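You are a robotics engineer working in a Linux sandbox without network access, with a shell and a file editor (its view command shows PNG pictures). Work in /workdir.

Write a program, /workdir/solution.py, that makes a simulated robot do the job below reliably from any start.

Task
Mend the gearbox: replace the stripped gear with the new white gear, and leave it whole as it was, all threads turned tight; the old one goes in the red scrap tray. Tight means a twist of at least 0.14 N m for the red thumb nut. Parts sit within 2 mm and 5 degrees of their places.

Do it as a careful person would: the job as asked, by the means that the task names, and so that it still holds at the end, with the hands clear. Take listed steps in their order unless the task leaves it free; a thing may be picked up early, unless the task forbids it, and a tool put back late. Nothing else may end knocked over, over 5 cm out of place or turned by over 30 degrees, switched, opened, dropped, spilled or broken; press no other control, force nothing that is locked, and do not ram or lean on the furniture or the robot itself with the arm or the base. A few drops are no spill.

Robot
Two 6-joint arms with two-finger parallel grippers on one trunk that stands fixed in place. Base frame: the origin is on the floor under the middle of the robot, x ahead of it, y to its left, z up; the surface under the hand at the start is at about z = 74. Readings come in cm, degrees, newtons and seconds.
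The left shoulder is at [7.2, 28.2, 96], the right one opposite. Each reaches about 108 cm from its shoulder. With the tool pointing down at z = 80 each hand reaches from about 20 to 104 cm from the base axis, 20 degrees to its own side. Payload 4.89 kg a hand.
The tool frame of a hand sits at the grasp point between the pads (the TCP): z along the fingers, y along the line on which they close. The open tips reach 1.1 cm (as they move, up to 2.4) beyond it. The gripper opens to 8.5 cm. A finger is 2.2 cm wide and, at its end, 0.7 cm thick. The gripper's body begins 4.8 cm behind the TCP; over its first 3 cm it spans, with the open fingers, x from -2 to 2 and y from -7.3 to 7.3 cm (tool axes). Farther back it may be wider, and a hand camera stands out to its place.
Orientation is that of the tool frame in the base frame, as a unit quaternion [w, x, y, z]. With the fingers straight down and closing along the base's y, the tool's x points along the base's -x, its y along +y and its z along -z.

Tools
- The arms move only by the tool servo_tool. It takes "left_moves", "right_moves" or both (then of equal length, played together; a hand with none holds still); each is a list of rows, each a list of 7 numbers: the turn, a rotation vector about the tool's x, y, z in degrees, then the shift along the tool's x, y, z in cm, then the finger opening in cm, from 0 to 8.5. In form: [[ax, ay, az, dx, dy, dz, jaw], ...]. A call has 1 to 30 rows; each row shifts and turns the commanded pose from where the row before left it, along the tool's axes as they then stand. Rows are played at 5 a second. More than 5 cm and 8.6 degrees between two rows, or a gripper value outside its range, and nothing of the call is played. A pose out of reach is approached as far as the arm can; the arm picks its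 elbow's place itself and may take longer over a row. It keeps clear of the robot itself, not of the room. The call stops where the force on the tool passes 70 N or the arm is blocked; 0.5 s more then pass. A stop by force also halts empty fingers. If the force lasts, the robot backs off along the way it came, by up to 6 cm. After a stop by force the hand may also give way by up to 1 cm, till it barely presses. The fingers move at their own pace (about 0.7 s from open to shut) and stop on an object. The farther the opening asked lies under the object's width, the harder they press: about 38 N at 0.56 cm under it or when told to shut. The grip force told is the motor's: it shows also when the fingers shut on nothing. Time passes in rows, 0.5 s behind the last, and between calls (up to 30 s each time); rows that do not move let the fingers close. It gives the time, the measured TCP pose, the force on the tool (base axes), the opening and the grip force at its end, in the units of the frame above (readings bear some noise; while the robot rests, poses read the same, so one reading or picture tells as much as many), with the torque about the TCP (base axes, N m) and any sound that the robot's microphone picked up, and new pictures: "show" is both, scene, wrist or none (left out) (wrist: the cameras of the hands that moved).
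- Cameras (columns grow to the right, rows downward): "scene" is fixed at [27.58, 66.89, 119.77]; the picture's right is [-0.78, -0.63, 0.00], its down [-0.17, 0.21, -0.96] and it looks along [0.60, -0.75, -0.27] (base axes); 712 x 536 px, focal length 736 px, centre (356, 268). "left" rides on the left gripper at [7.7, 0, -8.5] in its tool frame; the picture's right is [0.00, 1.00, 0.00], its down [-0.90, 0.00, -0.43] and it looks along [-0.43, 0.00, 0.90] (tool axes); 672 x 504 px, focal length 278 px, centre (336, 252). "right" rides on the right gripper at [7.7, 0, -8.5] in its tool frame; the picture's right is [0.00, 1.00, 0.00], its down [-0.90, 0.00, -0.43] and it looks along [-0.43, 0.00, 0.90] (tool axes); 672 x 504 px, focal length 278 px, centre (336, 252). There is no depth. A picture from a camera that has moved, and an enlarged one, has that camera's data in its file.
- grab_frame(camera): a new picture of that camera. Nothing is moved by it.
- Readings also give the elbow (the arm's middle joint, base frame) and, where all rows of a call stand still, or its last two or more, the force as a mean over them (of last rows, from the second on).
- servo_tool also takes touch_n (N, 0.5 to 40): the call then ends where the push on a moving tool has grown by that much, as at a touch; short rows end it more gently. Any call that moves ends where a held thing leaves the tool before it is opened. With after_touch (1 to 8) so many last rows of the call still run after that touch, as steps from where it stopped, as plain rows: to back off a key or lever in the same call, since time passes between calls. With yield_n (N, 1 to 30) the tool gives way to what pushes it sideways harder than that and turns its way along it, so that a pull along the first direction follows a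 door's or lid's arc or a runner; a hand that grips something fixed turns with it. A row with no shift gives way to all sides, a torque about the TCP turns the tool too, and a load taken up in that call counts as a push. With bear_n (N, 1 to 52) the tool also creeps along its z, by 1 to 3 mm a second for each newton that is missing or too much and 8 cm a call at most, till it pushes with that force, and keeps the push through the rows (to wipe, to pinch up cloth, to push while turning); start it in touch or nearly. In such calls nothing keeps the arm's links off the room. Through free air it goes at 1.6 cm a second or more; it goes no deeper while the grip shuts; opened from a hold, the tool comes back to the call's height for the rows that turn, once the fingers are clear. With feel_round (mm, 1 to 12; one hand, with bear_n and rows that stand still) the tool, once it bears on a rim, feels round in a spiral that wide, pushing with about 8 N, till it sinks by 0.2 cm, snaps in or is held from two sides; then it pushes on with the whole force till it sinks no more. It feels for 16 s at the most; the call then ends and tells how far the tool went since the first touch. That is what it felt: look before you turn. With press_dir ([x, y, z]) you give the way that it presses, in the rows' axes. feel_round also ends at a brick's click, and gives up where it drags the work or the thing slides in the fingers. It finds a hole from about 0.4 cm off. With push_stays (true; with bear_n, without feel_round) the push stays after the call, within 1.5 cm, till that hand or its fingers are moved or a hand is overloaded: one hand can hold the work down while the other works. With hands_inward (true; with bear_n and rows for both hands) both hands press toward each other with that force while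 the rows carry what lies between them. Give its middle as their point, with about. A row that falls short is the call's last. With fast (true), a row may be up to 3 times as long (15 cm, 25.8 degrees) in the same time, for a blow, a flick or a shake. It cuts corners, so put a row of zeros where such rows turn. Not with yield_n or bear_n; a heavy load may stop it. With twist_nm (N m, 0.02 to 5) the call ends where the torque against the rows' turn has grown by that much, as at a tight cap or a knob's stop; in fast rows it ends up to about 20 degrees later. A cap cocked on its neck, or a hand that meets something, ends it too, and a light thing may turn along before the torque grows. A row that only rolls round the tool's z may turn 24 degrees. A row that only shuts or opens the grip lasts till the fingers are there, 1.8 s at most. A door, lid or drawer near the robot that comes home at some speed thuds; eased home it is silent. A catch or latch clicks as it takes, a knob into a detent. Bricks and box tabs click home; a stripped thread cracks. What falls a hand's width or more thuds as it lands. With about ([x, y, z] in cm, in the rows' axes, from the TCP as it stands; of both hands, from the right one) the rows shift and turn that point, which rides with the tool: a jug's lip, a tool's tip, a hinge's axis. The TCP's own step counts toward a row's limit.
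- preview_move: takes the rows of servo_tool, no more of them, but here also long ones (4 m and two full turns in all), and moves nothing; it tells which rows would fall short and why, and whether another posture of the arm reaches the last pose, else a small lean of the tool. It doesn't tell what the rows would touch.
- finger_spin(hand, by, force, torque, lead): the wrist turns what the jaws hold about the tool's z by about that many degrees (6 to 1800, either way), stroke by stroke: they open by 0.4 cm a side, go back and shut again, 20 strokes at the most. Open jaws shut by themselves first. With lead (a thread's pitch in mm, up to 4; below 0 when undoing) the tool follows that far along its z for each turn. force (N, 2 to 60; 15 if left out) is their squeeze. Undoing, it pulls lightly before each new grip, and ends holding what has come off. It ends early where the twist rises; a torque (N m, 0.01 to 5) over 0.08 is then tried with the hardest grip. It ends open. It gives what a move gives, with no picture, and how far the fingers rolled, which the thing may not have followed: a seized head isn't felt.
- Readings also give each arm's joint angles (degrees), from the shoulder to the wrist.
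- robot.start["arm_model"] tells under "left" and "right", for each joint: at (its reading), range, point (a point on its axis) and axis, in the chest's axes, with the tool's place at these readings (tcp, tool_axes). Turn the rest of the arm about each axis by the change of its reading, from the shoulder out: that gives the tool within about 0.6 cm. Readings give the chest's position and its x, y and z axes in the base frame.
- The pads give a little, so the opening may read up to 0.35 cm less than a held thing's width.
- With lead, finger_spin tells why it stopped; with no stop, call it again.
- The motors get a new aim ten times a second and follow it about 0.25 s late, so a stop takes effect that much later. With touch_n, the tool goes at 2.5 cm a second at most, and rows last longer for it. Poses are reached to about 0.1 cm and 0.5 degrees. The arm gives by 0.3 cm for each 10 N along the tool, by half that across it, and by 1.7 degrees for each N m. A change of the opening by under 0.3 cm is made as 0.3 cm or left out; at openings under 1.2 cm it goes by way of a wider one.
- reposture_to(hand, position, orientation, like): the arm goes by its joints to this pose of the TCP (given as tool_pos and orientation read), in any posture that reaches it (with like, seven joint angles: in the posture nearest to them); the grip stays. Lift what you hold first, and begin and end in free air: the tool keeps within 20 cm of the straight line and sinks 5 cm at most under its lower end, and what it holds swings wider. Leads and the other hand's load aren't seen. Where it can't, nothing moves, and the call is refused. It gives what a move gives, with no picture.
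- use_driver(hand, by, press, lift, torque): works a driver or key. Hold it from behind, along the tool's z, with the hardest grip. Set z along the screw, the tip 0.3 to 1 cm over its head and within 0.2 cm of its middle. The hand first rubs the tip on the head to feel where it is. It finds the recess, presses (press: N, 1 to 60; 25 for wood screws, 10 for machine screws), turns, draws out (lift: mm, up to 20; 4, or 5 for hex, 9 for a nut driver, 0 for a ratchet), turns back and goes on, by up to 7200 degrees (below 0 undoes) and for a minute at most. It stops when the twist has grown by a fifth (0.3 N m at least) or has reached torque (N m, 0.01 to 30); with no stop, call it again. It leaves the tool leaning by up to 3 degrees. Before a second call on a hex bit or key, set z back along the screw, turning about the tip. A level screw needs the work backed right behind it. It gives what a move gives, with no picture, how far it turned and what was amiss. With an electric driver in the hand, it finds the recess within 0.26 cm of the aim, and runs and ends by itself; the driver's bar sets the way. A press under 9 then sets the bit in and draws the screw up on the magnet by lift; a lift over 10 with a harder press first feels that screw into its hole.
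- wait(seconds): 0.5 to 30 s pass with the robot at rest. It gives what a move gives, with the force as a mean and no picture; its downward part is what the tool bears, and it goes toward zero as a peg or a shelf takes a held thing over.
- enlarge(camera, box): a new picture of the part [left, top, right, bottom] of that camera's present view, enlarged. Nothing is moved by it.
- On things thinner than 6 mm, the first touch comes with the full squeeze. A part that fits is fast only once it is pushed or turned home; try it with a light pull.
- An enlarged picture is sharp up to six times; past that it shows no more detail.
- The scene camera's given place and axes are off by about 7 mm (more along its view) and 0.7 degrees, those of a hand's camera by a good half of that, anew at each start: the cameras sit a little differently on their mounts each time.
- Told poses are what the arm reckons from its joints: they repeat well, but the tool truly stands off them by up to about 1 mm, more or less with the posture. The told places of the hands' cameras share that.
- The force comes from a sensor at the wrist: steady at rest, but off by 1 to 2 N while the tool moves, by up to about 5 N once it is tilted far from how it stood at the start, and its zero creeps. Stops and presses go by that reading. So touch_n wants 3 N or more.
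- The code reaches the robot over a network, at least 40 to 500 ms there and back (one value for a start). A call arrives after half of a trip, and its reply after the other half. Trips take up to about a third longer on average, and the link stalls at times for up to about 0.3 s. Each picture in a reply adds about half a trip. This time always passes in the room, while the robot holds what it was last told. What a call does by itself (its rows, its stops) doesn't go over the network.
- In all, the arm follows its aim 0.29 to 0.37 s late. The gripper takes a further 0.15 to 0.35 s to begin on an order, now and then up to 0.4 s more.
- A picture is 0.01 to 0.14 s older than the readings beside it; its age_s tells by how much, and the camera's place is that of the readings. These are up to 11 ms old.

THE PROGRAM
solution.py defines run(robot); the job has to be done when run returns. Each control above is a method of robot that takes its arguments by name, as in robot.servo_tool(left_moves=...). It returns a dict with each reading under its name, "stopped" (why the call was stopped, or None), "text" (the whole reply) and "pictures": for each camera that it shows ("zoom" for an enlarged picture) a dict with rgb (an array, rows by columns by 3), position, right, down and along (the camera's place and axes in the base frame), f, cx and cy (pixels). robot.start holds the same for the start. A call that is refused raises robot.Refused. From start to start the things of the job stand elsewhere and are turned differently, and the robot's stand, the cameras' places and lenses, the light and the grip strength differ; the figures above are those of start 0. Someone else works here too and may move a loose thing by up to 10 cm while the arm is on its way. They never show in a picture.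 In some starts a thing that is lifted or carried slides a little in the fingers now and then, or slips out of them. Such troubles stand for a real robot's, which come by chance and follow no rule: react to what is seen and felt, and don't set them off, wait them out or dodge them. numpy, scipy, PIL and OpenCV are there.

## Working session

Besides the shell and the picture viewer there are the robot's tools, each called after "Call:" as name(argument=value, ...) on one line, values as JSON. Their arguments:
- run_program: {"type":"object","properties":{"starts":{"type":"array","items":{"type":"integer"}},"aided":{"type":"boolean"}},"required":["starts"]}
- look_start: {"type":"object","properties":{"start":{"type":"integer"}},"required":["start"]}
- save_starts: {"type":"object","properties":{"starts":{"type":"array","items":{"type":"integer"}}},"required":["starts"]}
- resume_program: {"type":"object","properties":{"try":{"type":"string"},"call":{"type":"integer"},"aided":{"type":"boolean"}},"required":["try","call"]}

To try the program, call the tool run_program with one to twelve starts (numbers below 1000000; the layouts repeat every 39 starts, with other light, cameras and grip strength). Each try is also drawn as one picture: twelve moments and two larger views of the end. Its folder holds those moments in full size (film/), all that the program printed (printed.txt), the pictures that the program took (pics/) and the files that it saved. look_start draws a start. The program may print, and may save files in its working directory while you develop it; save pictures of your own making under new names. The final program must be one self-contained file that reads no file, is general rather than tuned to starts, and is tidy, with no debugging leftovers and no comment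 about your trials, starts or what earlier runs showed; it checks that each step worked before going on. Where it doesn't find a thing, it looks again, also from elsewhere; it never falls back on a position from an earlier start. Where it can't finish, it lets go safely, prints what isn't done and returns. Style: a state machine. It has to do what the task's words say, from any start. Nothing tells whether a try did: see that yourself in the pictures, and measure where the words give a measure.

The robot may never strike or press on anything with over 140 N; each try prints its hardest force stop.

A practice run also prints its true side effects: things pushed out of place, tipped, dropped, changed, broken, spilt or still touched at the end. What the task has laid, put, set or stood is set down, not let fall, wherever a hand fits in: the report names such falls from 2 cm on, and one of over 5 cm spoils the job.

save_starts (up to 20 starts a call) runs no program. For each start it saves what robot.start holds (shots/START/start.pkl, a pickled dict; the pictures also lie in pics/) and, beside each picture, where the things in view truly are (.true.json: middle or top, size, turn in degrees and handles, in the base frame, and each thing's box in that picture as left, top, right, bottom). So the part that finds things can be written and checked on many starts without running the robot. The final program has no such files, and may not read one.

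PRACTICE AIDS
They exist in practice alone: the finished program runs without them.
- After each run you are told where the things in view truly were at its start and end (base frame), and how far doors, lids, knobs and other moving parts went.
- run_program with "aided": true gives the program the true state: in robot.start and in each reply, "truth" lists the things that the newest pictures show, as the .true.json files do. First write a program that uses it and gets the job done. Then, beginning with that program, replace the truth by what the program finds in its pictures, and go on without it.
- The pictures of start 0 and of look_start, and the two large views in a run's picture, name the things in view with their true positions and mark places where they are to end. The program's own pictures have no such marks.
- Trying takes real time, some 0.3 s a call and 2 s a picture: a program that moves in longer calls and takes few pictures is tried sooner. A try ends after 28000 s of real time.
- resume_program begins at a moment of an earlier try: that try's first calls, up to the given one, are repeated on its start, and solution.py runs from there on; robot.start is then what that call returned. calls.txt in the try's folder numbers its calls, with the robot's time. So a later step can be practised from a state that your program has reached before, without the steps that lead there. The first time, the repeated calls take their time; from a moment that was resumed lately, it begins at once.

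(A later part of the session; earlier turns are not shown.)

```bash
cd /workdir; cat > lay.py <<'E'
import json,glob,pickle,sys
for s in range(26):
    T={}
    for c in ['scene','left','right']:
        for t in json.load(open(f'shots/{s}/pics/000_{c}.true.json'))['things']:
            if 'size' not in t: print('   ??',t); continue
            T[(t['name'],tuple(t.get('centre',t.get('top'))))]=t
    d=pickle.load(open(f'shots/{s}/start.pkl','rb'))
    print(s,d['left_tool_pos'],d['right_tool_pos'],d['pictures']['scene']['position'],d['pictures']['scene']['f'],d['pictures']['left']['f'],d['chest position'], d['left_orientation'])
    print('    ','; '.join(f"{k[0].replace('gearbox ','').replace('red ','').replace(' gear','')} {k[1]} {t['yaw']}" for k,t in sorted(T.items()) if k[0] not in ('gearbox cover','red thumb nut')))
E
python3 lay.py
python3 -c "
from PIL import Image
for k,c in enumerate(['scene']):
  for j in range(2):
    W=Image.new('RGB',(4*500,3*376))
    for i in range(12):
        W.paste(Image.open(f'shots/{j*12+i}/pics/000_{c}.png').resize((500,376)),((i%4)*500,(i//4)*376))
    W.save(f'pics/m_{c}{j}.png')
"
```

```text
0 [69.79, 33.89, 104.77] [57.36, -23.69, 112.38] [ 27.58  66.89 119.77] 736.3 278.3 [0.01, -0.01, 95.99] [0.0, 0.0, 1.0, 0.0]
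     bed (80.5, 3.9, 80.2) -90.0; green (80.5, 3.0, 82.2) -90.0; scrap tray (87.5, -17.5, 75.6) -90.0; stripped (80.5, 6.4, 81.3) -90.0; white (71.6, -9.6, 76.0) -30.0; yellow output (80.5, -0.3, 84.1) -90.0
1 [67.32, 35.83, 104.47] [55.68, -20.58, 106.95] [ 30.53  64.77 119.82] 703.0 278.3 [0.01, 0.01, 95.99] [0.0, 0.0, 1.0, 0.0]
     bed (80.5, 3.9, 80.2) -90.0; green (80.5, 3.0, 82.2) -90.0; scrap tray (87.5, -17.5, 75.6) -90.0; scrap tray (87.5, -17.5, 76.3) -90.0; stripped (80.5, 6.4, 81.3) -90.0; white (78.1, -22.3, 76.0) 55.0; yellow output (80.5, -0.3, 84.1) -90.0
   ?? {'name': 'red shop rag', 'centre': [69.7, -46.4, 75.9], 'corners': [[61.3, -44.0, 74.5], [79.9, -54.3, 74.1], [81.1, -49.6, 75.2], [70.9, -38.3, 74.2]], 'top_z': 78.9, 'own_corners': [[67.0, -46.1, 74.1], [62.8, -42.6, 77.1], [63.8, -48.9, 77.4], [79.9, -54.3, 74.1]], 'lies_open': 0.26, 'box': [480, 219, 553, 270]}
   ?? {'name': 'red shop rag', 'centre': [69.7, -46.4, 75.9], 'corners': [[61.3, -44.0, 74.5], [79.9, -54.3, 74.1], [81.1, -49.6, 75.2], [70.9, -38.3, 74.2]], 'top_z': 78.9, 'own_corners': [[67.0, -46.1, 74.1], [62.8, -42.6, 77.1], [63.8, -48.9, 77.4], [79.9, -54.3, 74.1]], 'lies_open': 0.26}
   ?? {'name': 'red shop rag', 'centre': [69.7, -46.4, 75.9], 'corners': [[61.3, -44.0, 74.5], [79.9, -54.3, 74.1], [81.1, -49.6, 75.2], [70.9, -38.3, 74.2]], 'top_z': 78.9, 'own_corners': [[67.0, -46.1, 74.1], [62.8, -42.6, 77.1], [63.8, -48.9, 77.4], [79.9, -54.3, 74.1]], 'lies_open': 0.26, 'box': [152, 184, 244, 290]}
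2 [63.9, 33.17, 109.76] [59.7, -22.09, 111.93] [  9.86  84.18 151.76] 736.3 278.3 [-0.0, 0.0, 96.0] [0.0, 0.0, 1.0, 0.0]
     bed (70.5, 3.9, 80.2) -90.0; green (70.5, 3.0, 82.2) -90.0; scrap tray (77.5, -17.5, 75.6) -90.0; scrap tray (77.5, -17.5, 76.3) -90.0; stripped (70.5, 6.4, 81.3) -90.0; white (66.0, -20.4, 76.0) -90.0; yellow output (70.5, -0.3, 84.1) -90.0
3 [53.45, 16.75, 103.89] [56.4, -31.33, 112.88] [ 40.63  60.71 122.55] 736.3 278.3 [0.01, -0.03, 95.99] [0.0, -0.001, 1.0, 0.0]
     bed (80.5, -1.1, 80.2) -90.0; green (80.5, -1.9, 82.2) -90.0; scrap tray (87.5, -22.5, 75.6) -90.0; stripped (80.5, 1.4, 81.3) -90.0; white (76.1, -27.2, 76.0) 12.0; yellow output (80.5, -5.3, 84.1) -90.0
   ?? {'name': 'red shop rag', 'centre': [74.8, -51.4, 75.9], 'corners': [[66.3, -49.0, 74.5], [84.9, -59.3, 74.1], [86.1, -54.6, 75.2], [75.9, -43.2, 74.2]], 'top_z': 78.9, 'own_corners': [[72.1, -51.0, 74.1], [67.9, -47.6, 77.1], [68.8, -53.9, 77.4], [84.9, -59.3, 74.1]], 'lies_open': 0.26, 'box': [523, 239, 604, 302]}
   ?? {'name': 'blue shop rag', 'centre': [94.4, -49.9, 75.6], 'corners': [[83.0, -49.1, 75.1], [89.9, -61.4, 74.4], [102.8, -52.2, 74.8], [101.8, -41.4, 74.2]], 'top_z': 78.9, 'own_corners': [[102.2, -55.0, 75.3], [98.7, -45.2, 74.1], [85.6, -47.8, 74.2], [93.2, -61.1, 74.4]], 'lies_open': 0.34, 'box': [408, 219, 532, 267]}
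   ?? {'name': 'red shop rag', 'centre': [74.8, -51.4, 75.9], 'corners': [[66.3, -49.0, 74.5], [84.9, -59.3, 74.1], [86.1, -54.6, 75.2], [75.9, -43.2, 74.2]], 'top_z': 78.9, 'own_corners': [[72.1, -51.0, 74.1], [67.9, -47.6, 77.1], [68.8, -53.9, 77.4], [84.9, -59.3, 74.1]], 'lies_open': 0.26}
   ?? {'name': 'blue shop rag', 'centre': [94.4, -49.9, 75.6], 'corners': [[83.0, -49.1, 75.1], [89.9, -61.4, 74.4], [102.8, -52.2, 74.8], [101.8, -41.4, 74.2]], 'top_z': 78.9, 'own_corners': [[102.2, -55.0, 75.3], [98.7, -45.2, 74.1], [85.6, -47.8, 74.2], [93.2, -61.1, 74.4]], 'lies_open': 0.34, 'box': [0, 386, 41, 435]}
   ?? {'name': 'red shop rag', 'centre': [74.8, -51.4, 75.9], 'corners': [[66.3, -49.0, 74.5], [84.9, -59.3, 74.1], [86.1, -54.6, 75.2], [75.9, -43.2, 74.2]], 'top_z': 78.9, 'own_corners': [[72.1, -51.0, 74.1], [67.9, -47.6, 77.1], [68.8, -53.9, 77.4], [84.9, -59.3, 74.1]], 'lies_open': 0.26, 'box': [131, 165, 246, 299]}
   ?? {'name': 'blue shop rag', 'centre': [94.4, -49.9, 75.6], 'corners': [[83.0, -49.1, 75.1], [89.9, -61.4, 74.4], [102.8, -52.2, 74.8], [101.8, -41.4, 74.2]], 'top_z': 78.9, 'own_corners': [[102.2, -55.0, 75.3], [98.7, -45.2, 74.1], [85.6, -47.8, 74.2], [93.2, -61.1, 74.4]], 'lies_open': 0.34, 'box': [144, 280, 276, 380]}
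4 [52.79, 18.82, 102.96] [68.53, -30.08, 103.28] [ 46.46  59.67 134.66] 736.3 278.3 [-0.02, -0.0, 96.01] [0.0, 0.0, 1.0, 0.0]
     bed (75.5, -1.1, 80.2) -90.0; board (82.5, -1.0, 75.1) -90.0; green (75.5, -2.0, 82.2) -90.0; scrap tray (82.5, -22.5, 75.6) -90.0; scrap tray (82.5, -22.5, 76.3) -90.0; stripped (75.5, 1.4, 81.3) -90.0; white (69.5, -21.3, 76.0) -135.0; yellow output (75.5, -5.3, 84.1) -90.0
   ?? {'name': 'red shop rag', 'centre': [74.7, -46.4, 75.9], 'corners': [[66.3, -44.0, 74.5], [84.9, -54.3, 74.1], [86.1, -49.6, 75.2], [75.9, -38.3, 74.2]], 'top_z': 78.9, 'own_corners': [[72.0, -46.1, 74.1], [67.8, -42.6, 77.1], [68.8, -48.9, 77.4], [84.9, -54.3, 74.1]], 'lies_open': 0.26, 'box': [547, 284, 644, 343]}
   ?? {'name': 'red shop rag', 'centre': [74.7, -46.4, 75.9], 'corners': [[66.3, -44.0, 74.5], [84.9, -54.3, 74.1], [86.1, -49.6, 75.2], [75.9, -38.3, 74.2]], 'top_z': 78.9, 'own_corners': [[72.0, -46.1, 74.1], [67.8, -42.6, 77.1], [68.8, -48.9, 77.4], [84.9, -54.3, 74.1]], 'lies_open': 0.26}
   ?? {'name': 'red shop rag', 'centre': [74.7, -46.4, 75.9], 'corners': [[66.3, -44.0, 74.5], [84.9, -54.3, 74.1], [86.1, -49.6, 75.2], [75.9, -38.3, 74.2]], 'top_z': 78.9, 'own_corners': [[72.0, -46.1, 74.1], [67.8, -42.6, 77.1], [68.8, -48.9, 77.4], [84.9, -54.3, 74.1]], 'lies_open': 0.26, 'box': [144, 200, 250, 319]}
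5 [62.33, 25.09, 107.09] [64.11, -24.09, 103.81] [ 23.43  60.9  124.34] 736.3 278.3 [0.01, -0.02, 96.0] [0.0, 0.0, 1.0, 0.0]
     bed (75.5, 3.9, 80.2) -90.0; board (82.5, 4.0, 75.1) -90.0; green (75.5, 3.0, 82.2) -90.0; scrap tray (82.5, -17.5, 75.6) -90.0; scrap tray (82.5, -17.5, 76.3) -90.0; stripped (75.5, 6.4, 81.3) -90.0; white (64.7, -19.3, 75.5) 131.0; yellow output (75.5, -0.3, 84.1) -90.0
6 [50.37, 24.64, 111.99] [51.82, -21.4, 106.39] [ 49.75  59.28 151.78] 736.3 278.3 [-0.02, 0.02, 95.99] [0.0, 0.0, 1.0, 0.0]
     green (85.5, 3.0, 82.2) -90.0; scrap tray (91.1, -14.2, 75.6) -180.0; stripped (85.5, 6.4, 81.3) -90.0; white (78.7, -18.4, 76.0) -116.0; yellow output (85.5, -0.3, 84.1) -90.0
7 [66.5, 34.17, 105.38] [53.02, -18.33, 105.3] [ 43.61 -46.22 147.59] 720.7 278.3 [0.01, -0.01, 96.01] [0.0, 0.0, 1.0, 0.001]
     bed (85.5, 3.9, 80.2) -90.0; green (85.5, 3.0, 82.2) -90.0; scrap tray (92.5, -17.5, 75.6) -90.0; stripped (85.5, 6.4, 81.3) -90.0; white (75.4, -14.5, 75.7) 25.0; yellow output (85.5, -0.3, 84.1) -90.0
8 [53.93, 15.23, 109.06] [59.47, -23.08, 109.9] [ 40.35  67.87 112.34] 736.3 278.3 [0.0, -0.01, 96.0] [0.0, 0.0, 1.0, 0.0]
     green (85.5, -2.0, 82.2) -90.0; scrap tray (88.9, -20.0, 75.6) -141.0; stripped (85.5, 1.4, 81.3) -90.0; white (77.0, -18.0, 76.0) -66.0; yellow output (85.5, -5.3, 84.1) -90.0
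9 [67.65, 37.87, 106.23] [53.24, -17.72, 103.86] [ 24.07  67.94 113.75] 736.3 278.3 [0.0, 0.0, 96.03] [0.0, 0.0, 1.0, 0.0]
     bed (75.5, 3.9, 80.2) -90.0; green (75.5, 3.0, 82.2) -90.0; scrap tray (82.5, -17.5, 75.6) -90.0; scrap tray (82.5, -17.5, 76.3) -90.0; stripped (75.5, 6.4, 81.3) -90.0; white (64.8, -18.0, 75.6) -164.0; yellow output (75.5, -0.3, 84.1) -90.0
   ?? {'name': 'red shop rag', 'centre': [79.7, -46.4, 75.9], 'corners': [[71.3, -44.0, 74.5], [89.9, -54.3, 74.1], [91.1, -49.6, 75.2], [80.9, -38.3, 74.2]], 'top_z': 78.9, 'own_corners': [[77.0, -46.1, 74.1], [72.8, -42.6, 77.1], [73.8, -48.9, 77.4], [89.9, -54.3, 74.1]], 'lies_open': 0.26}
   ?? {'name': 'red shop rag', 'centre': [79.7, -46.4, 75.9], 'corners': [[71.3, -44.0, 74.5], [89.9, -54.3, 74.1], [91.1, -49.6, 75.2], [80.9, -38.3, 74.2]], 'top_z': 78.9, 'own_corners': [[77.0, -46.1, 74.1], [72.8, -42.6, 77.1], [73.8, -48.9, 77.4], [89.9, -54.3, 74.1]], 'lies_open': 0.26}
   ?? {'name': 'red shop rag', 'centre': [79.7, -46.4, 75.9], 'corners': [[71.3, -44.0, 74.5], [89.9, -54.3, 74.1], [91.1, -49.6, 75.2], [80.9, -38.3, 74.2]], 'top_z': 78.9, 'own_corners': [[77.0, -46.1, 74.1], [72.8, -42.6, 77.1], [73.8, -48.9, 77.4], [89.9, -54.3, 74.1]], 'lies_open': 0.26, 'box': [171, 233, 266, 320]}
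10 [59.39, 30.85, 107.82] [62.68, -26.6, 106.79] [ 36.76  92.   155.9 ] 736.3 278.3 [-0.01, 0.02, 95.99] [0.0, 0.0, 1.0, 0.0]
     bed (80.5, 3.9, 80.2) -90.0; green (80.5, 3.0, 82.2) -90.0; scrap tray (87.5, -17.5, 75.6) -90.0; scrap tray (87.5, -17.5, 76.3) -90.0; stripped (80.5, 6.4, 81.3) -90.0; white (71.8, -15.9, 76.0) -99.0; yellow output (80.5, -0.3, 84.1) -90.0
11 [59.44, 20.61, 103.45] [60.42, -26.17, 106.67] [ -4.24  68.68 133.39] 736.3 278.3 [0.01, -0.0, 96.01] [0.0, 0.0, 1.0, 0.0]
     bed (75.5, -6.1, 80.2) -90.0; board (82.5, -6.0, 75.1) -90.0; green (75.5, -7.0, 82.2) -90.0; scrap tray (82.5, -27.5, 75.6) -90.0; scrap tray (82.5, -27.5, 76.3) -90.0; stripped (75.5, -3.6, 81.3) -90.0; white (66.1, -24.7, 75.9) -19.0; yellow output (75.5, -10.3, 84.1) -90.0
   ?? {'name': 'red shop rag', 'centre': [74.8, -51.4, 75.9], 'corners': [[66.3, -49.0, 74.5], [84.9, -59.3, 74.1], [86.1, -54.6, 75.2], [75.9, -43.2, 74.2]], 'top_z': 78.9, 'own_corners': [[72.1, -51.0, 74.1], [67.9, -47.6, 77.1], [68.8, -53.9, 77.4], [84.9, -59.3, 74.1]], 'lies_open': 0.26, 'box': [470, 261, 546, 306]}
   ?? {'name': 'red shop rag', 'centre': [74.8, -51.4, 75.9], 'corners': [[66.3, -49.0, 74.5], [84.9, -59.3, 74.1], [86.1, -54.6, 75.2], [75.9, -43.2, 74.2]], 'top_z': 78.9, 'own_corners': [[72.1, -51.0, 74.1], [67.9, -47.6, 77.1], [68.8, -53.9, 77.4], [84.9, -59.3, 74.1]], 'lies_open': 0.26}
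   ?? {'name': 'red shop rag', 'centre': [74.8, -51.4, 75.9], 'corners': [[66.3, -49.0, 74.5], [84.9, -59.3, 74.1], [86.1, -54.6, 75.2], [75.9, -43.2, 74.2]], 'top_z': 78.9, 'own_corners': [[72.1, -51.0, 74.1], [67.9, -47.6, 77.1], [68.8, -53.9, 77.4], [84.9, -59.3, 74.1]], 'lies_open': 0.26, 'box': [184, 238, 272, 322]}
12 [68.51, 23.79, 102.57] [56.35, -31.97, 109.12] [ 14.87  83.28 140.84] 736.3 278.3 [0.01, 0.0, 96.0] [0.0, 0.0, 1.0, 0.0]
     bed (75.5, -1.1, 80.2) -90.0; board (82.5, -1.0, 75.1) -90.0; green (75.5, -2.0, 82.2) -90.0; scrap tray (82.5, -22.5, 75.6) -90.0; scrap tray (82.5, -22.5, 76.3) -90.0; stripped (75.5, 1.4, 81.3) -90.0; white (72.4, -23.7, 76.0) -177.0; yellow output (75.5, -5.3, 84.1) -90.0
   ?? {'name': 'red shop rag', 'centre': [74.7, -46.4, 75.9], 'corners': [[66.3, -44.0, 74.5], [84.9, -54.3, 74.1], [86.1, -49.6, 75.2], [75.9, -38.3, 74.2]], 'top_z': 78.9, 'own_corners': [[72.0, -46.1, 74.1], [67.8, -42.6, 77.1], [68.8, -48.9, 77.4], [84.9, -54.3, 74.1]], 'lies_open': 0.26, 'box': [476, 264, 550, 309]}
   ?? {'name': 'red shop rag', 'centre': [74.7, -46.4, 75.9], 'corners': [[66.3, -44.0, 74.5], [84.9, -54.3, 74.1], [86.1, -49.6, 75.2], [75.9, -38.3, 74.2]], 'top_z': 78.9, 'own_corners': [[72.0, -46.1, 74.1], [67.8, -42.6, 77.1], [68.8, -48.9, 77.4], [84.9, -54.3, 74.1]], 'lies_open': 0.26}
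   ?? {'name': 'red shop rag', 'centre': [74.7, -46.4, 75.9], 'corners': [[66.3, -44.0, 74.5], [84.9, -54.3, 74.1], [86.1, -49.6, 75.2], [75.9, -38.3, 74.2]], 'top_z': 78.9, 'own_corners': [[72.0, -46.1, 74.1], [67.8, -42.6, 77.1], [68.8, -48.9, 77.4], [84.9, -54.3, 74.1]], 'lies_open': 0.26, 'box': [182, 235, 277, 319]}
13 [58.01, 33.77, 107.14] [58.34, -28.81, 105.11] [ 11.29  89.33 140.82] 736.3 278.3 [-0.0, 0.0, 96.01] [0.0, 0.0, 1.0, 0.0]
     bed (75.5, 3.9, 80.2) -90.0; green (75.5, 3.0, 82.2) -90.0; scrap tray (82.5, -17.5, 75.6) -90.0; scrap tray (82.5, -17.5, 76.3) -90.0; stripped (75.5, 6.4, 81.3) -90.0; white (65.1, -16.3, 75.6) -101.0; yellow output (75.5, -0.3, 84.1) -90.0
14 [58.25, 21.02, 105.11] [59.91, -27.23, 111.99] [ 35.64  98.24 136.52] 736.3 278.3 [-0.01, -0.01, 96.02] [0.0, 0.0, 1.0, -0.001]
     bed (80.5, 3.9, 80.2) -90.0; green (80.5, 3.0, 82.2) -90.0; scrap tray (87.5, -17.5, 75.6) -90.0; stripped (80.5, 6.4, 81.3) -90.0; white (78.3, -18.2, 76.0) -60.0; yellow output (80.5, -0.3, 84.1) -90.0
   ?? {'name': 'red shop rag', 'centre': [74.7, -46.4, 75.9], 'corners': [[66.3, -44.0, 74.5], [84.9, -54.3, 74.1], [86.1, -49.6, 75.2], [75.9, -38.3, 74.2]], 'top_z': 78.9, 'own_corners': [[72.0, -46.1, 74.1], [67.8, -42.6, 77.1], [68.8, -48.9, 77.4], [84.9, -54.3, 74.1]], 'lies_open': 0.26, 'box': [467, 311, 570, 354]}
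   ?? {'name': 'red shop rag', 'centre': [74.7, -46.4, 75.9], 'corners': [[66.3, -44.0, 74.5], [84.9, -54.3, 74.1], [86.1, -49.6, 75.2], [75.9, -38.3, 74.2]], 'top_z': 78.9, 'own_corners': [[72.0, -46.1, 74.1], [67.8, -42.6, 77.1], [68.8, -48.9, 77.4], [84.9, -54.3, 74.1]], 'lies_open': 0.26}
   ?? {'name': 'red shop rag', 'centre': [74.7, -46.4, 75.9], 'corners': [[66.3, -44.0, 74.5], [84.9, -54.3, 74.1], [86.1, -49.6, 75.2], [75.9, -38.3, 74.2]], 'top_z': 78.9, 'own_corners': [[72.0, -46.1, 74.1], [67.8, -42.6, 77.1], [68.8, -48.9, 77.4], [84.9, -54.3, 74.1]], 'lies_open': 0.26, 'box': [126, 232, 223, 335]}
15 [58.64, 26.14, 103.05] [58.09, -18.73, 106.21] [ 38.94  76.21 109.53] 736.3 278.3 [-0.01, 0.01, 95.99] [0.0, 0.0, 1.0, 0.0]
     bed (75.5, 3.9, 80.2) -90.0; board (82.5, 4.0, 75.1) -90.0; green (75.5, 3.0, 82.2) -90.0; scrap tray (82.5, -17.5, 75.6) -90.0; scrap tray (82.5, -17.5, 76.3) -90.0; stripped (75.5, 6.4, 81.3) -90.0; white (68.5, -12.6, 76.0) 111.0; yellow output (75.5, -0.3, 84.1) -90.0
   ?? {'name': 'red shop rag', 'centre': [69.7, -51.4, 75.9], 'corners': [[61.3, -49.0, 74.5], [79.9, -59.3, 74.1], [81.1, -54.6, 75.2], [70.9, -43.3, 74.2]], 'top_z': 78.9, 'own_corners': [[67.0, -51.1, 74.1], [62.8, -47.6, 77.1], [63.8, -53.9, 77.4], [79.9, -59.3, 74.1]], 'lies_open': 0.26, 'box': [493, 212, 592, 274]}
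   ?? {'name': 'red shop rag', 'centre': [69.7, -51.4, 75.9], 'corners': [[61.3, -49.0, 74.5], [79.9, -59.3, 74.1], [81.1, -54.6, 75.2], [70.9, -43.3, 74.2]], 'top_z': 78.9, 'own_corners': [[67.0, -51.1, 74.1], [62.8, -47.6, 77.1], [63.8, -53.9, 77.4], [79.9, -59.3, 74.1]], 'lies_open': 0.26}
   ?? {'name': 'red shop rag', 'centre': [69.7, -51.4, 75.9], 'corners': [[61.3, -49.0, 74.5], [79.9, -59.3, 74.1], [81.1, -54.6, 75.2], [70.9, -43.3, 74.2]], 'top_z': 78.9, 'own_corners': [[67.0, -51.1, 74.1], [62.8, -47.6, 77.1], [63.8, -53.9, 77.4], [79.9, -59.3, 74.1]], 'lies_open': 0.26, 'box': [95, 154, 208, 283]}
16 [59.54, 16.55, 109.06] [64.59, -24.1, 106.07] [ 34.79  59.04 136.52] 732.5 278.3 [0.0, -0.01, 96.0] [0.0, 0.0, 1.0, 0.0]
     bed (70.5, -1.1, 80.2) -90.0; board (77.5, -1.0, 75.1) -90.0; green (70.5, -2.0, 82.2) -90.0; scrap tray (77.5, -22.5, 75.6) -90.0; scrap tray (77.5, -22.5, 76.3) -90.0; stripped (70.5, 1.4, 81.3) -90.0; white (67.7, -27.6, 76.0) 177.0; yellow output (70.5, -5.3, 84.1) -90.0
   ?? {'name': 'red shop rag', 'centre': [69.8, -51.4, 75.9], 'corners': [[61.3, -49.0, 74.5], [79.9, -59.3, 74.1], [81.1, -54.6, 75.2], [70.9, -43.2, 74.2]], 'top_z': 78.9, 'own_corners': [[67.1, -51.0, 74.1], [62.9, -47.6, 77.1], [63.8, -53.9, 77.4], [79.9, -59.3, 74.1]], 'lies_open': 0.26, 'box': [553, 287, 648, 348]}
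   ?? {'name': 'red shop rag', 'centre': [69.8, -51.4, 75.9], 'corners': [[61.3, -49.0, 74.5], [79.9, -59.3, 74.1], [81.1, -54.6, 75.2], [70.9, -43.2, 74.2]], 'top_z': 78.9, 'own_corners': [[67.1, -51.0, 74.1], [62.9, -47.6, 77.1], [63.8, -53.9, 77.4], [79.9, -59.3, 74.1]], 'lies_open': 0.26}
   ?? {'name': 'red shop rag', 'centre': [69.8, -51.4, 75.9], 'corners': [[61.3, -49.0, 74.5], [79.9, -59.3, 74.1], [81.1, -54.6, 75.2], [70.9, -43.2, 74.2]], 'top_z': 78.9, 'own_corners': [[67.1, -51.0, 74.1], [62.9, -47.6, 77.1], [63.8, -53.9, 77.4], [79.9, -59.3, 74.1]], 'lies_open': 0.26, 'box': [170, 194, 260, 297]}
17 [53.27, 17.4, 108.36] [57.23, -30.02, 112.32] [ 15.38  51.65 126.7 ] 736.3 278.3 [0.0, 0.0, 96.0] [0.0, 0.0, 1.0, 0.0]
     bed (70.5, -1.1, 80.2) -90.0; green (70.5, -2.0, 82.2) -90.0; scrap tray (77.5, -22.5, 75.6) -90.0; scrap tray (77.5, -22.5, 76.3) -90.0; stripped (70.5, 1.4, 81.3) -90.0; white (64.9, -24.6, 76.0) -42.0; yellow output (70.5, -5.3, 84.1) -90.0
18 [63.3, 21.68, 109.95] [52.09, -20.72, 109.72] [ 54.86  64.54 143.34] 736.3 278.3 [0.0, -0.01, 96.0] [0.0, 0.0, 1.0, 0.0]
     bed (85.5, 3.9, 80.2) -90.0; green (85.5, 3.0, 82.2) -90.0; scrap tray (92.5, -17.5, 75.6) -90.0; stripped (85.5, 6.4, 81.3) -90.0; white (78.8, -10.0, 76.0) 0.0; yellow output (85.5, -0.3, 84.1) -90.0
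19 [54.36, 26.46, 106.98] [51.48, -22.22, 108.49] [ 49.34  67.38 135.72] 708.9 278.3 [-0.0, 0.0, 96.0] [-0.001, 0.0, 1.0, 0.0]
     bed (75.5, -1.1, 80.2) -90.0; green (75.5, -2.0, 82.2) -90.0; scrap tray (80.4, -22.1, 75.6) 128.0; scrap tray (80.4, -22.1, 76.3) 128.0; stripped (75.5, 1.4, 81.3) -90.0; white (68.0, -24.1, 76.0) 57.0; yellow output (75.5, -5.3, 84.1) -90.0
20 [64.5, 36.65, 104.68] [53.53, -16.62, 106.54] [ 39.54  71.47 115.95] 736.3 278.3 [0.0, -0.01, 95.99] [0.0, 0.0, 1.0, 0.0]
     green (85.5, -2.0, 82.2) -90.0; scrap tray (95.4, 6.5, 75.6) -85.0; stripped (85.5, 1.4, 81.3) -90.0; white (79.7, -25.0, 76.0) 43.0; yellow output (85.5, -5.3, 84.1) -90.0
21 [62.98, 32.9, 107.92] [53.41, -17.01, 102.83] [ 32.24  69.07 118.26] 736.3 278.3 [0.01, -0.01, 95.99] [0.0, 0.0, 1.0, 0.0]
     bed (80.5, 3.9, 80.2) -90.0; green (80.5, 3.0, 82.2) -90.0; scrap tray (87.5, -17.5, 75.6) -90.0; scrap tray (87.5, -17.5, 76.3) -90.0; stripped (80.5, 6.4, 81.3) -90.0; white (79.1, 21.2, 76.0) 128.0; yellow output (80.5, -0.3, 84.1) -90.0
   ?? {'name': 'red shop rag', 'centre': [74.8, -51.4, 75.9], 'corners': [[66.3, -49.0, 74.5], [84.9, -59.3, 74.1], [86.1, -54.6, 75.2], [75.9, -43.2, 74.2]], 'top_z': 78.9, 'own_corners': [[72.1, -51.0, 74.1], [67.9, -47.6, 77.1], [68.8, -53.9, 77.4], [84.9, -59.3, 74.1]], 'lies_open': 0.26, 'box': [501, 174, 603, 237]}
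   ?? {'name': 'red shop rag', 'centre': [74.8, -51.4, 75.9], 'corners': [[66.3, -49.0, 74.5], [84.9, -59.3, 74.1], [86.1, -54.6, 75.2], [75.9, -43.2, 74.2]], 'top_z': 78.9, 'own_corners': [[72.1, -51.0, 74.1], [67.9, -47.6, 77.1], [68.8, -53.9, 77.4], [84.9, -59.3, 74.1]], 'lies_open': 0.26}
   ?? {'name': 'red shop rag', 'centre': [74.8, -51.4, 75.9], 'corners': [[66.3, -49.0, 74.5], [84.9, -59.3, 74.1], [86.1, -54.6, 75.2], [75.9, -43.2, 74.2]], 'top_z': 78.9, 'own_corners': [[72.1, -51.0, 74.1], [67.9, -47.6, 77.1], [68.8, -53.9, 77.4], [84.9, -59.3, 74.1]], 'lies_open': 0.26, 'box': [213, 186, 304, 296]}
22 [65.36, 29.26, 109.4] [64.83, -37.7, 109.13] [ 47.77  60.76 138.63] 736.3 278.3 [0.01, -0.0, 96.01] [0.001, 0.0, 1.0, 0.0]
     bed (75.5, -1.1, 80.2) -90.0; green (75.5, -2.0, 82.2) -90.0; scrap tray (82.5, -22.5, 75.6) -90.0; scrap tray (82.5, -22.5, 76.3) -90.0; stripped (75.5, 1.4, 81.3) -90.0; white (62.7, -18.4, 74.8) -61.0; yellow output (75.5, -5.3, 84.1) -90.0
   ?? {'name': 'red shop rag', 'centre': [79.8, -56.4, 75.9], 'corners': [[71.3, -54.0, 74.5], [89.9, -64.3, 74.1], [91.1, -59.6, 75.2], [80.9, -48.2, 74.2]], 'top_z': 78.9, 'own_corners': [[77.1, -56.0, 74.1], [72.9, -52.6, 77.1], [73.8, -58.9, 77.4], [89.9, -64.3, 74.1]], 'lies_open': 0.26, 'box': [487, 300, 562, 336]}
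   ?? {'name': 'red shop rag', 'centre': [79.8, -56.4, 75.9], 'corners': [[71.3, -54.0, 74.5], [89.9, -64.3, 74.1], [91.1, -59.6, 75.2], [80.9, -48.2, 74.2]], 'top_z': 78.9, 'own_corners': [[77.1, -56.0, 74.1], [72.9, -52.6, 77.1], [73.8, -58.9, 77.4], [89.9, -64.3, 74.1]], 'lies_open': 0.26}
   ?? {'name': 'red shop rag', 'centre': [79.8, -56.4, 75.9], 'corners': [[71.3, -54.0, 74.5], [89.9, -64.3, 74.1], [91.1, -59.6, 75.2], [80.9, -48.2, 74.2]], 'top_z': 78.9, 'own_corners': [[77.1, -56.0, 74.1], [72.9, -52.6, 77.1], [73.8, -58.9, 77.4], [89.9, -64.3, 74.1]], 'lies_open': 0.26, 'box': [108, 210, 213, 324]}
23 [66.33, 26.21, 106.99] [67.0, -28.69, 105.06] [ 14.69  88.3  121.16] 736.3 278.3 [0.02, -0.01, 96.0] [0.0, 0.0, 1.0, 0.0]
     bed (80.5, -6.1, 80.2) -90.0; board (87.5, -6.0, 75.1) -90.0; green (80.5, -6.9, 82.2) -90.0; scrap tray (87.5, -27.5, 75.6) -90.0; scrap tray (87.5, -27.5, 76.3) -90.0; stripped (80.5, -3.6, 81.3) -90.0; white (68.1, -27.0, 74.8) 124.0; yellow output (80.5, -10.3, 84.1) -90.0
   ?? {'name': 'red shop rag', 'centre': [59.7, -46.4, 75.9], 'corners': [[51.3, -44.0, 74.5], [69.9, -54.3, 74.1], [71.1, -49.6, 75.2], [60.9, -38.3, 74.2]], 'top_z': 78.9, 'own_corners': [[57.0, -46.1, 74.1], [52.8, -42.6, 77.1], [53.8, -48.9, 77.4], [69.9, -54.3, 74.1]], 'lies_open': 0.26, 'box': [436, 228, 513, 274]}
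   ?? {'name': 'red shop rag', 'centre': [59.7, -46.4, 75.9], 'corners': [[51.3, -44.0, 74.5], [69.9, -54.3, 74.1], [71.1, -49.6, 75.2], [60.9, -38.3, 74.2]], 'top_z': 78.9, 'own_corners': [[57.0, -46.1, 74.1], [52.8, -42.6, 77.1], [53.8, -48.9, 77.4], [69.9, -54.3, 74.1]], 'lies_open': 0.26}
   ?? {'name': 'red shop rag', 'centre': [59.7, -46.4, 75.9], 'corners': [[51.3, -44.0, 74.5], [69.9, -54.3, 74.1], [71.1, -49.6, 75.2], [60.9, -38.3, 74.2]], 'top_z': 78.9, 'own_corners': [[57.0, -46.1, 74.1], [52.8, -42.6, 77.1], [53.8, -48.9, 77.4], [69.9, -54.3, 74.1]], 'lies_open': 0.26, 'box': [108, 164, 213, 284]}
24 [62.7, 31.8, 110.93] [52.8, -18.77, 108.38] [ 11.42  91.06 151.68] 736.3 278.3 [-0.0, -0.01, 96.0] [0.001, -0.001, 1.0, 0.0]
     bed (60.5, 3.9, 80.2) -90.0; board (67.5, 4.0, 75.1) -90.0; green (60.5, 3.0, 82.2) -90.0; scrap tray (62.4, -14.2, 75.6) 6.0; scrap tray (62.4, -14.2, 76.3) 6.0; stripped (60.5, 6.4, 81.3) -90.0; white (48.3, -11.7, 74.8) 2.0; yellow output (60.5, -0.3, 84.1) -90.0
25 [57.0, 28.43, 107.77] [52.41, -19.8, 112.16] [ 35.05  92.45 156.93] 736.3 278.3 [-0.0, 0.01, 96.02] [0.001, -0.002, 1.0, 0.0]
     bed (75.5, 3.9, 80.2) -90.0; green (75.5, 3.0, 82.2) -90.0; scrap tray (80.9, -16.8, 75.6) 16.0; stripped (75.5, 6.4, 81.3) -90.0; white (62.5, -15.9, 74.8) 132.0; yellow output (75.5, -0.3, 84.1) -90.0
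```

View /workdir/pics/m_scene0.png

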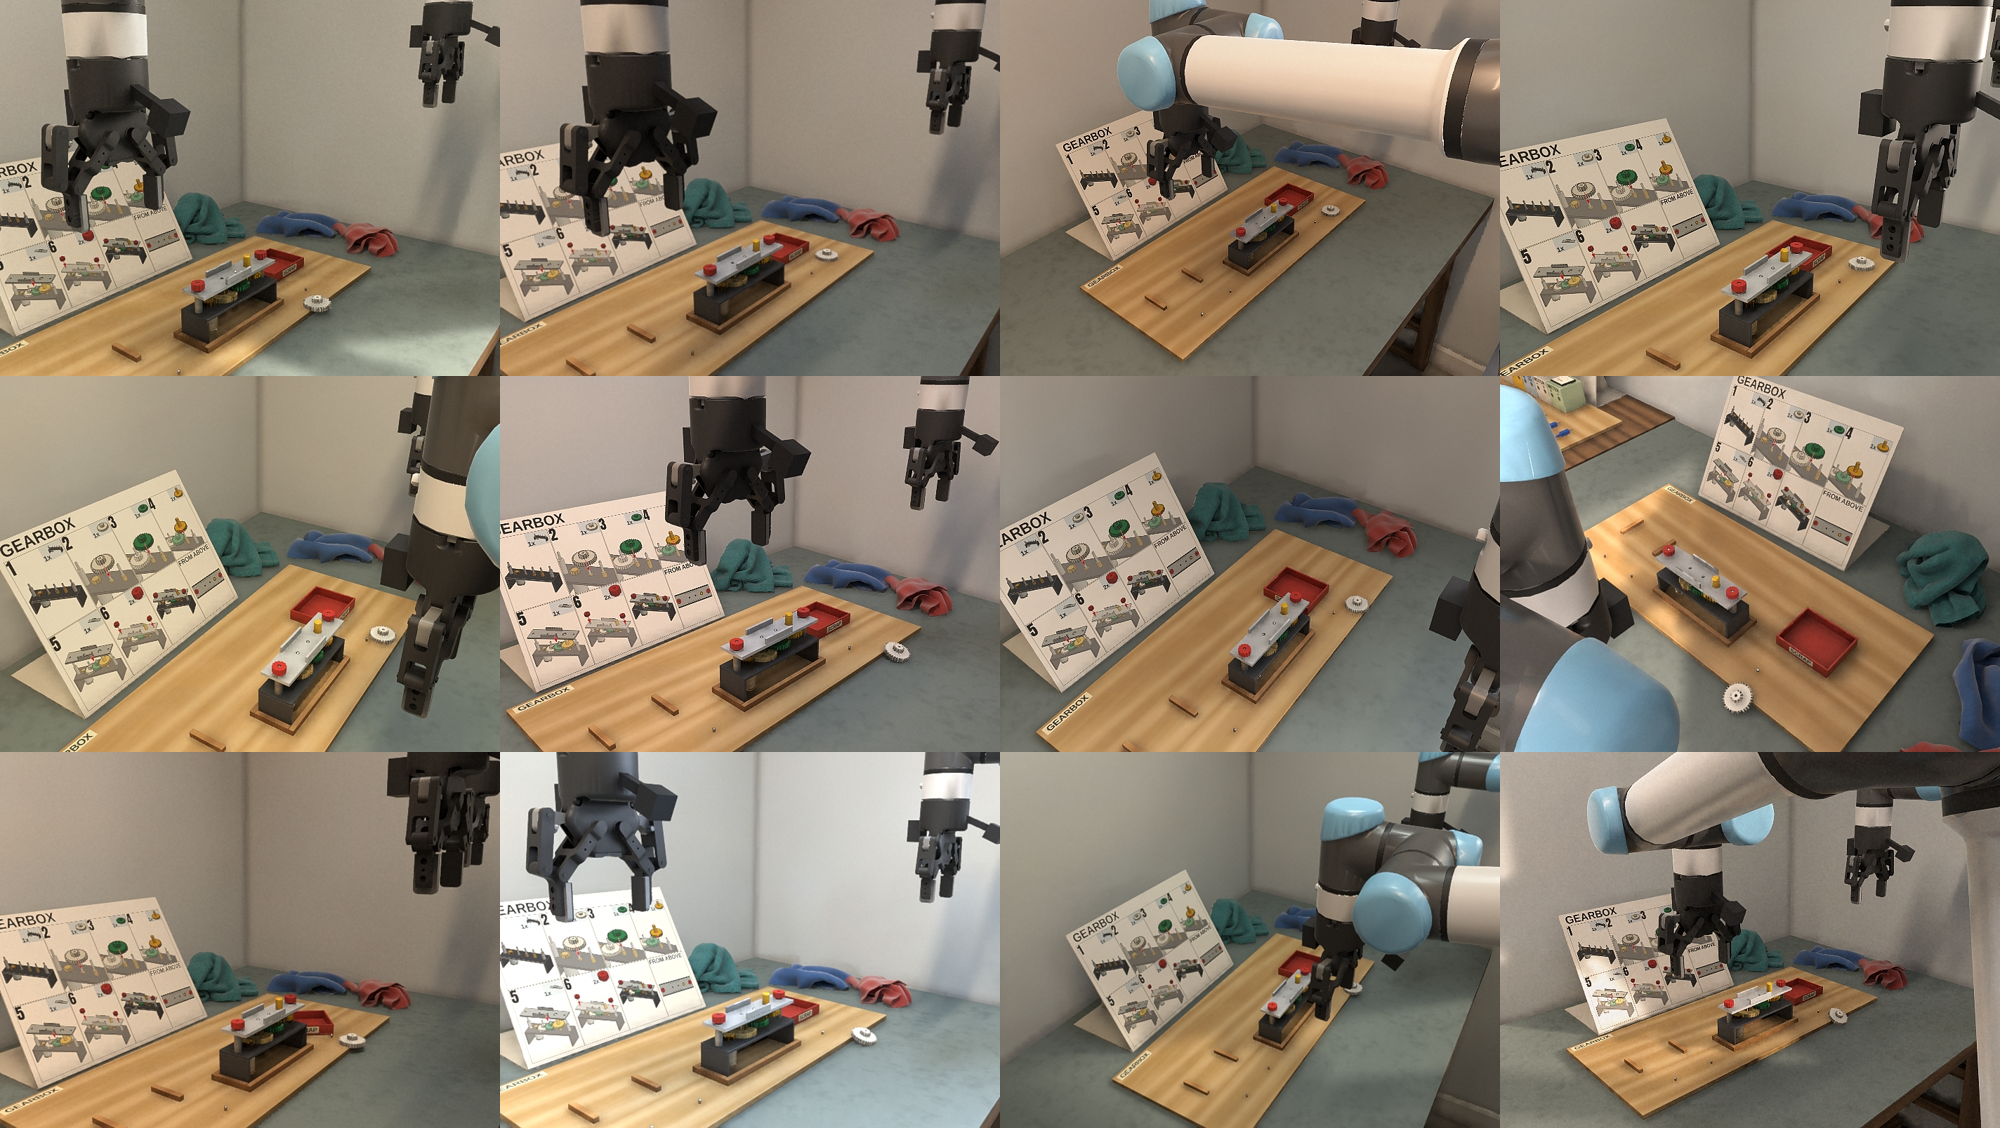

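```bash
cd /workdir; mkdir -p dev; cat > dev/lib0.py <<'E'
import numpy as np, cv2, pickle
from scipy.spatial.transform import Rotation as Rot
from PIL import Image
DOWN = np.diag([-1.0, 1.0, -1.0])
def down(yaw=0.0, pitch=0.0):
    return Rot.from_euler('z', yaw, degrees=True).as_matrix() @ Rot.from_euler('y', pitch, degrees=True).as_matrix() @ DOWN
class Arm:
    def __init__(s, robot, side):
        s.r, s.side = robot, side
        s.last = robot.start
        s.jaw = robot.start[side + '_opening']
    @property
    def pos(s): return np.array(s.last[s.side + '_tool_pos'], float)
    @property
    def R(s):
        w, x, y, z = s.last[s.side + '_orientation']
        return Rot.from_quat([x, y, z, w]).as_matrix()
    def rows(s, p, R=None, jaw=None, step=4.5, turn=8.0, p0=None, R0=None):
        p0 = s.pos if p0 is None else p0; R0 = s.R if R0 is None else R0
        R = R0 if R is None else R
        if jaw is not None: s.jaw = jaw
        rv = Rot.from_matrix(R0.T @ R).as_rotvec(degrees=True)
        d = np.array(p, float) - p0
        n = int(max(1, np.ceil(np.linalg.norm(d) / step), np.ceil(np.linalg.norm(rv) / turn)))
        out = []; Rk = R0
        for k in range(n):
            out.append([float(v) for v in [*(rv / n), *(Rk.T @ d / n), s.jaw]])
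            Rk = Rk @ Rot.from_rotvec(rv / n, degrees=True).as_matrix()
        return out
    def play(s, rows, **kw):
        for i in range(0, len(rows), 30):
            s.last = s.r.servo_tool(**{s.side + '_moves': rows[i:i + 30]}, **kw)
            if s.last['stopped']: break
        s.say()
        return s.last
    def say(s, tag=''):
        L = s.last; k = s.side
        e = Rot.from_matrix(s.R @ DOWN.T).as_euler('xyz', degrees=True).round(1)
        print(tag, k, 't', L['clock'], 'p', L[k + '_tool_pos'], 'e', e, 'F', L[k + '_wrist_force'], 'T', L[k + '_wrist_torque'], 'open', L[k + '_opening'], L[k + '_grasp_force'], 'stop', L['stopped'],
              {a: b for a, b in L.items() if not a.startswith(('left_', 'right_', 'chest')) and a not in ('text', 'pictures', 'truth', 'clock', 'stopped', 'arm_model')})
    def go(s, p, R=None, jaw=None, step=4.5, **kw):
        return s.play(s.rows(p, R, jaw, step), **kw)
    def grip(s, jaw, **kw):
        s.jaw = jaw
        return s.play([[0, 0, 0, 0, 0, 0, jaw]], **kw)
    def spin(s, **kw):
        s.last = s.r.finger_spin(hand=s.side, **kw); s.say('spin'); return s.last
    def shot(s, name, box=None, cam=None):
        cam = cam or s.side
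        if box is None: rep = s.r.grab_frame(camera=cam); pic = rep['pictures'][cam]
        else: rep = s.r.enlarge(camera=cam, box=[int(b) for b in box]); pic = rep['pictures']['zoom']
        Image.fromarray(pic['rgb']).save(name + '.png')
        pickle.dump({'pic': pic, 'truth': rep.get('truth'), 'pos': s.pos, 'R': s.R}, open(name + '.pkl', 'wb'))
        return rep
def project(pic, P):
    d = np.asarray(P, float) - pic['position']
    z = d @ pic['along']
    return np.stack([pic['cx'] + pic['f'] * (d @ pic['right']) / z, pic['cy'] + pic['f'] * (d @ pic['down']) / z], -1)
E
cat dev/lib0.py > solution.py; cat >> solution.py <<'E'
def run(robot):
    L, R = Arm(robot, 'left'), Arm(robot, 'right')
    print([ (t['name'], t.get('centre')) for t in robot.start['truth']] if isinstance(robot.start['truth'], list) else robot.start['truth'])
    L.go([82, 12, 106], down(0, -25))
    r = L.shot('sheet'); print(r.keys()); print(r['text'])
    r = L.shot('sheetz', [60, 60, 560, 435]); print({k: v for k, v in r['pictures']['zoom'].items() if k != 'rgb'}, r['pictures']['zoom']['rgb'].shape)
    L.go([82, 4, 92], down(0))
    L.shot('top')
    L.shot('topz', [176, 80, 496, 320])
    L.go([76, 4, 88], down(0, -40))
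    L.shot('side')
    L.shot('sidez', [176, 160, 496, 400])
    L.go([82, 22, 92], down(0))
    L.shot('leftpart')
    L.go([60, 35, 105], down(0))
    R.last = L.last
    R.go([84, -14, 92], down(0))
    R.shot('rightpart')
    R.go([73, -9.6, 82], down(0))
    R.shot('white')
    R.shot('whitez', [236, 190, 436, 340])
    R.go([60, -25, 105], down(0))
    R.shot('scenez', [240, 345, 420, 480], cam='scene')
E
```

```text
(no output)
```

Call:
run_program(starts=[0], aided=true)

```text
start 0: the program ran to its end; ended at 19 s after 19 calls; force stops 0; side effects: none; picture: runs/003_start0/film.png
truly, at the start (base frame, cm): gearbox cover middle [80.5, 3.9, 84.2], turned -90.0 degrees; white gear middle [71.6, -9.6, 76.0], turned -30.0 degrees; green gear middle [80.5, 3.0, 82.2], turned -90.0 degrees; yellow output gear middle [80.5, -0.3, 84.1], turned -90.0 degrees; red thumb nut middle [80.5, 12.0, 84.6], turned -90.0 degrees; red thumb nut middle [80.5, -4.2, 84.6], turned -90.0 degrees; stripped gear middle [80.5, 6.4, 81.3], turned -90.0 degrees; red scrap tray top [87.5, -17.5, 75.6], turned -90.0 degrees; gearbox bed middle [80.5, 3.9, 80.2], turned -90.0 degrees
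truly, at the end (base frame, cm): gearbox cover middle [80.5, 3.9, 84.2], turned -90.0 degrees; white gear middle [71.6, -9.6, 76.0], turned -30.0 degrees; green gear middle [80.5, 3.0, 82.2], turned -90.0 degrees; yellow output gear middle [80.5, -0.3, 84.1], turned -90.0 degrees; red thumb nut middle [80.5, 12.0, 84.6], turned -90.0 degrees; red thumb nut middle [80.5, -4.2, 84.6], turned -90.0 degrees; stripped gear middle [80.5, 6.4, 81.3], turned -90.0 degrees; red scrap tray top [87.5, -17.5, 75.6], turned -90.0 degrees; red scrap tray middle [87.5, -17.5, 76.3], turned -90.0 degrees; red shop rag middle [79.7, -46.4, 75.9], its own corners [[77.0, -46.1, 74.1], [72.8, -42.6, 77.1], [73.8, -48.9, 77.4], [89.9, -54.3, 74.1]], 26% lying open; gearbox bed middle [80.5, 3.9, 80.2], turned -90.0 degrees
[('gearbox cover', [80.5, 3.9, 84.2]), ('white gear', [71.6, -9.6, 76.0]), ('green gear', [80.5, 3.0, 82.2]), ('yellow output gear', [80.5, -0.3, 84.1]), ('red thumb nut', [80.5, 12.0, 84.6]), ('red thumb nut', [80.5, -4.2, 84.6]), ('stripped gear', [80.5, 6.4, 81.3]), ('red scrap tray', None), ('gearbox bed', [80.5, 3.9, 80.2])]
 left t 2.0 p [81.97, 11.97, 106.09] e [ -0.1 -24.8   0.2] F [0.2, 1.1, -0.6] T [-0.18, -0.02, -0.09] open 8.5 0.0 stop None {"left joints allow a turn about the tool's z of": [180.0, -160.0]}
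dict_keys(['stopped', 'text', 'taken', 'truth', 'pictures'])
taken
{'position': array([ 71.38,  12.05, 110.5 ]), 'right': array([-0.0022,  1.    , -0.0025]), 'down': array([0.6376, 0.0033, 0.7704]), 'along': array([ 7.704e-01,  2.000e-04, -6.376e-01]), 'f': 374.0, 'cx': 370.9, 'cy': 258.0, 'age_s': 0.042} (504, 672, 3)
 left t 4.2 p [81.97, 4.07, 92.01] e [ 0.  -0.5 -0.3] F [0.3, 0.2, 0.4] T [-0.04, 0.06, -0.02] open 8.5 0.1 stop None {"left joints allow a turn about the tool's z of": [190.0, -150.0]}
 left t 6.5 p [76.07, 3.98, 88.0] e [  0.1 -39.6  -0.1] F [0.3, 1.4, -0.8] T [-0.16, -0.05, -0.15] open 8.5 0.0 stop None {"left joints allow a turn about the tool's z of": [190.0, -150.0]}
 left t 8.9 p [81.85, 22.0, 91.98] e [-0.  -0.2  0.2] F [-0.3, -0.1, 0.0] T [0.02, -0.07, -0.02] open 8.5 0.1 stop None {"left joints allow a turn about the tool's z of": [180.0, -170.0]}
 left t 11.4 p [60.01, 35.01, 104.98] e [-0.1 -0.1  0.2] F [0.4, 0.6, -0.4] T [-0.08, 0.07, 0.0] open 8.5 0.1 stop None {"left joints allow a turn about the tool's z of": [160.0, -180.0]}
 right t 13.8 p [83.94, -14.01, 91.96] e [-0.1  0.2 -0. ] F [0.1, 0.2, -0.2] T [-0.03, -0.02, -0.01] open 8.5 0.2 stop None {"right joints allow a turn about the tool's z of": [160.0, -180.0]}
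 right t 15.6 p [73.1, -9.6, 82.03] e [ 0.  -0.1  0. ] F [0.3, 0.0, 0.0] T [0.02, 0.04, 0.01] open 8.5 0.0 stop None {"right joints allow a turn about the tool's z of": [160.0, -190.0]}
 right t 18.4 p [59.92, -25.01, 104.82] e [ 0.2 -0.3 -0. ] F [0.1, 0.4, 0.1] T [-0.06, 0.02, 0.0] open 8.5 0.0 stop None {"right joints allow a turn about the tool's z of": [170.0, -170.0]}
```

```bash
cd /workdir; ls runs/003_start0; cat > dev/mont.py <<'E'
import sys
from PIL import Image
out=sys.argv[1]; cols=int(sys.argv[2]); fs=sys.argv[3:]
ims=[Image.open(f).convert('RGB') for f in fs]
w=max(i.width for i in ims); h=max(i.height for i in ims)
rows=(len(ims)+cols-1)//cols
W=Image.new('RGB',(w*cols,h*rows))
for k,i in enumerate(ims): W.paste(i,((k%cols)*w,(k//cols)*h))
if W.width>2000: W=W.resize((2000,int(W.height*2000/W.width)),Image.LANCZOS)
W.save(out)
E
cd runs/003_start0; python3 ../../dev/mont.py ../../pics/a.png 2 sheetz.png topz.png sidez.png scenez.png;  python3 ../../dev/mont.py ../../pics/b.png 2 leftpart.png rightpart.png white.png whitez.png
```

```text
calls.txt
film
film.png
leftpart.pkl
leftpart.png
pics
printed.txt
rightpart.pkl
rightpart.png
scenez.pkl
scenez.png
sheet.pkl
sheet.png
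sheetz.pkl
sheetz.png
side.pkl
side.png
sidez.pkl
sidez.png
solution.py
top.pkl
top.png
topz.pkl
topz.png
white.pkl
white.png
whitez.pkl
whitez.png
```

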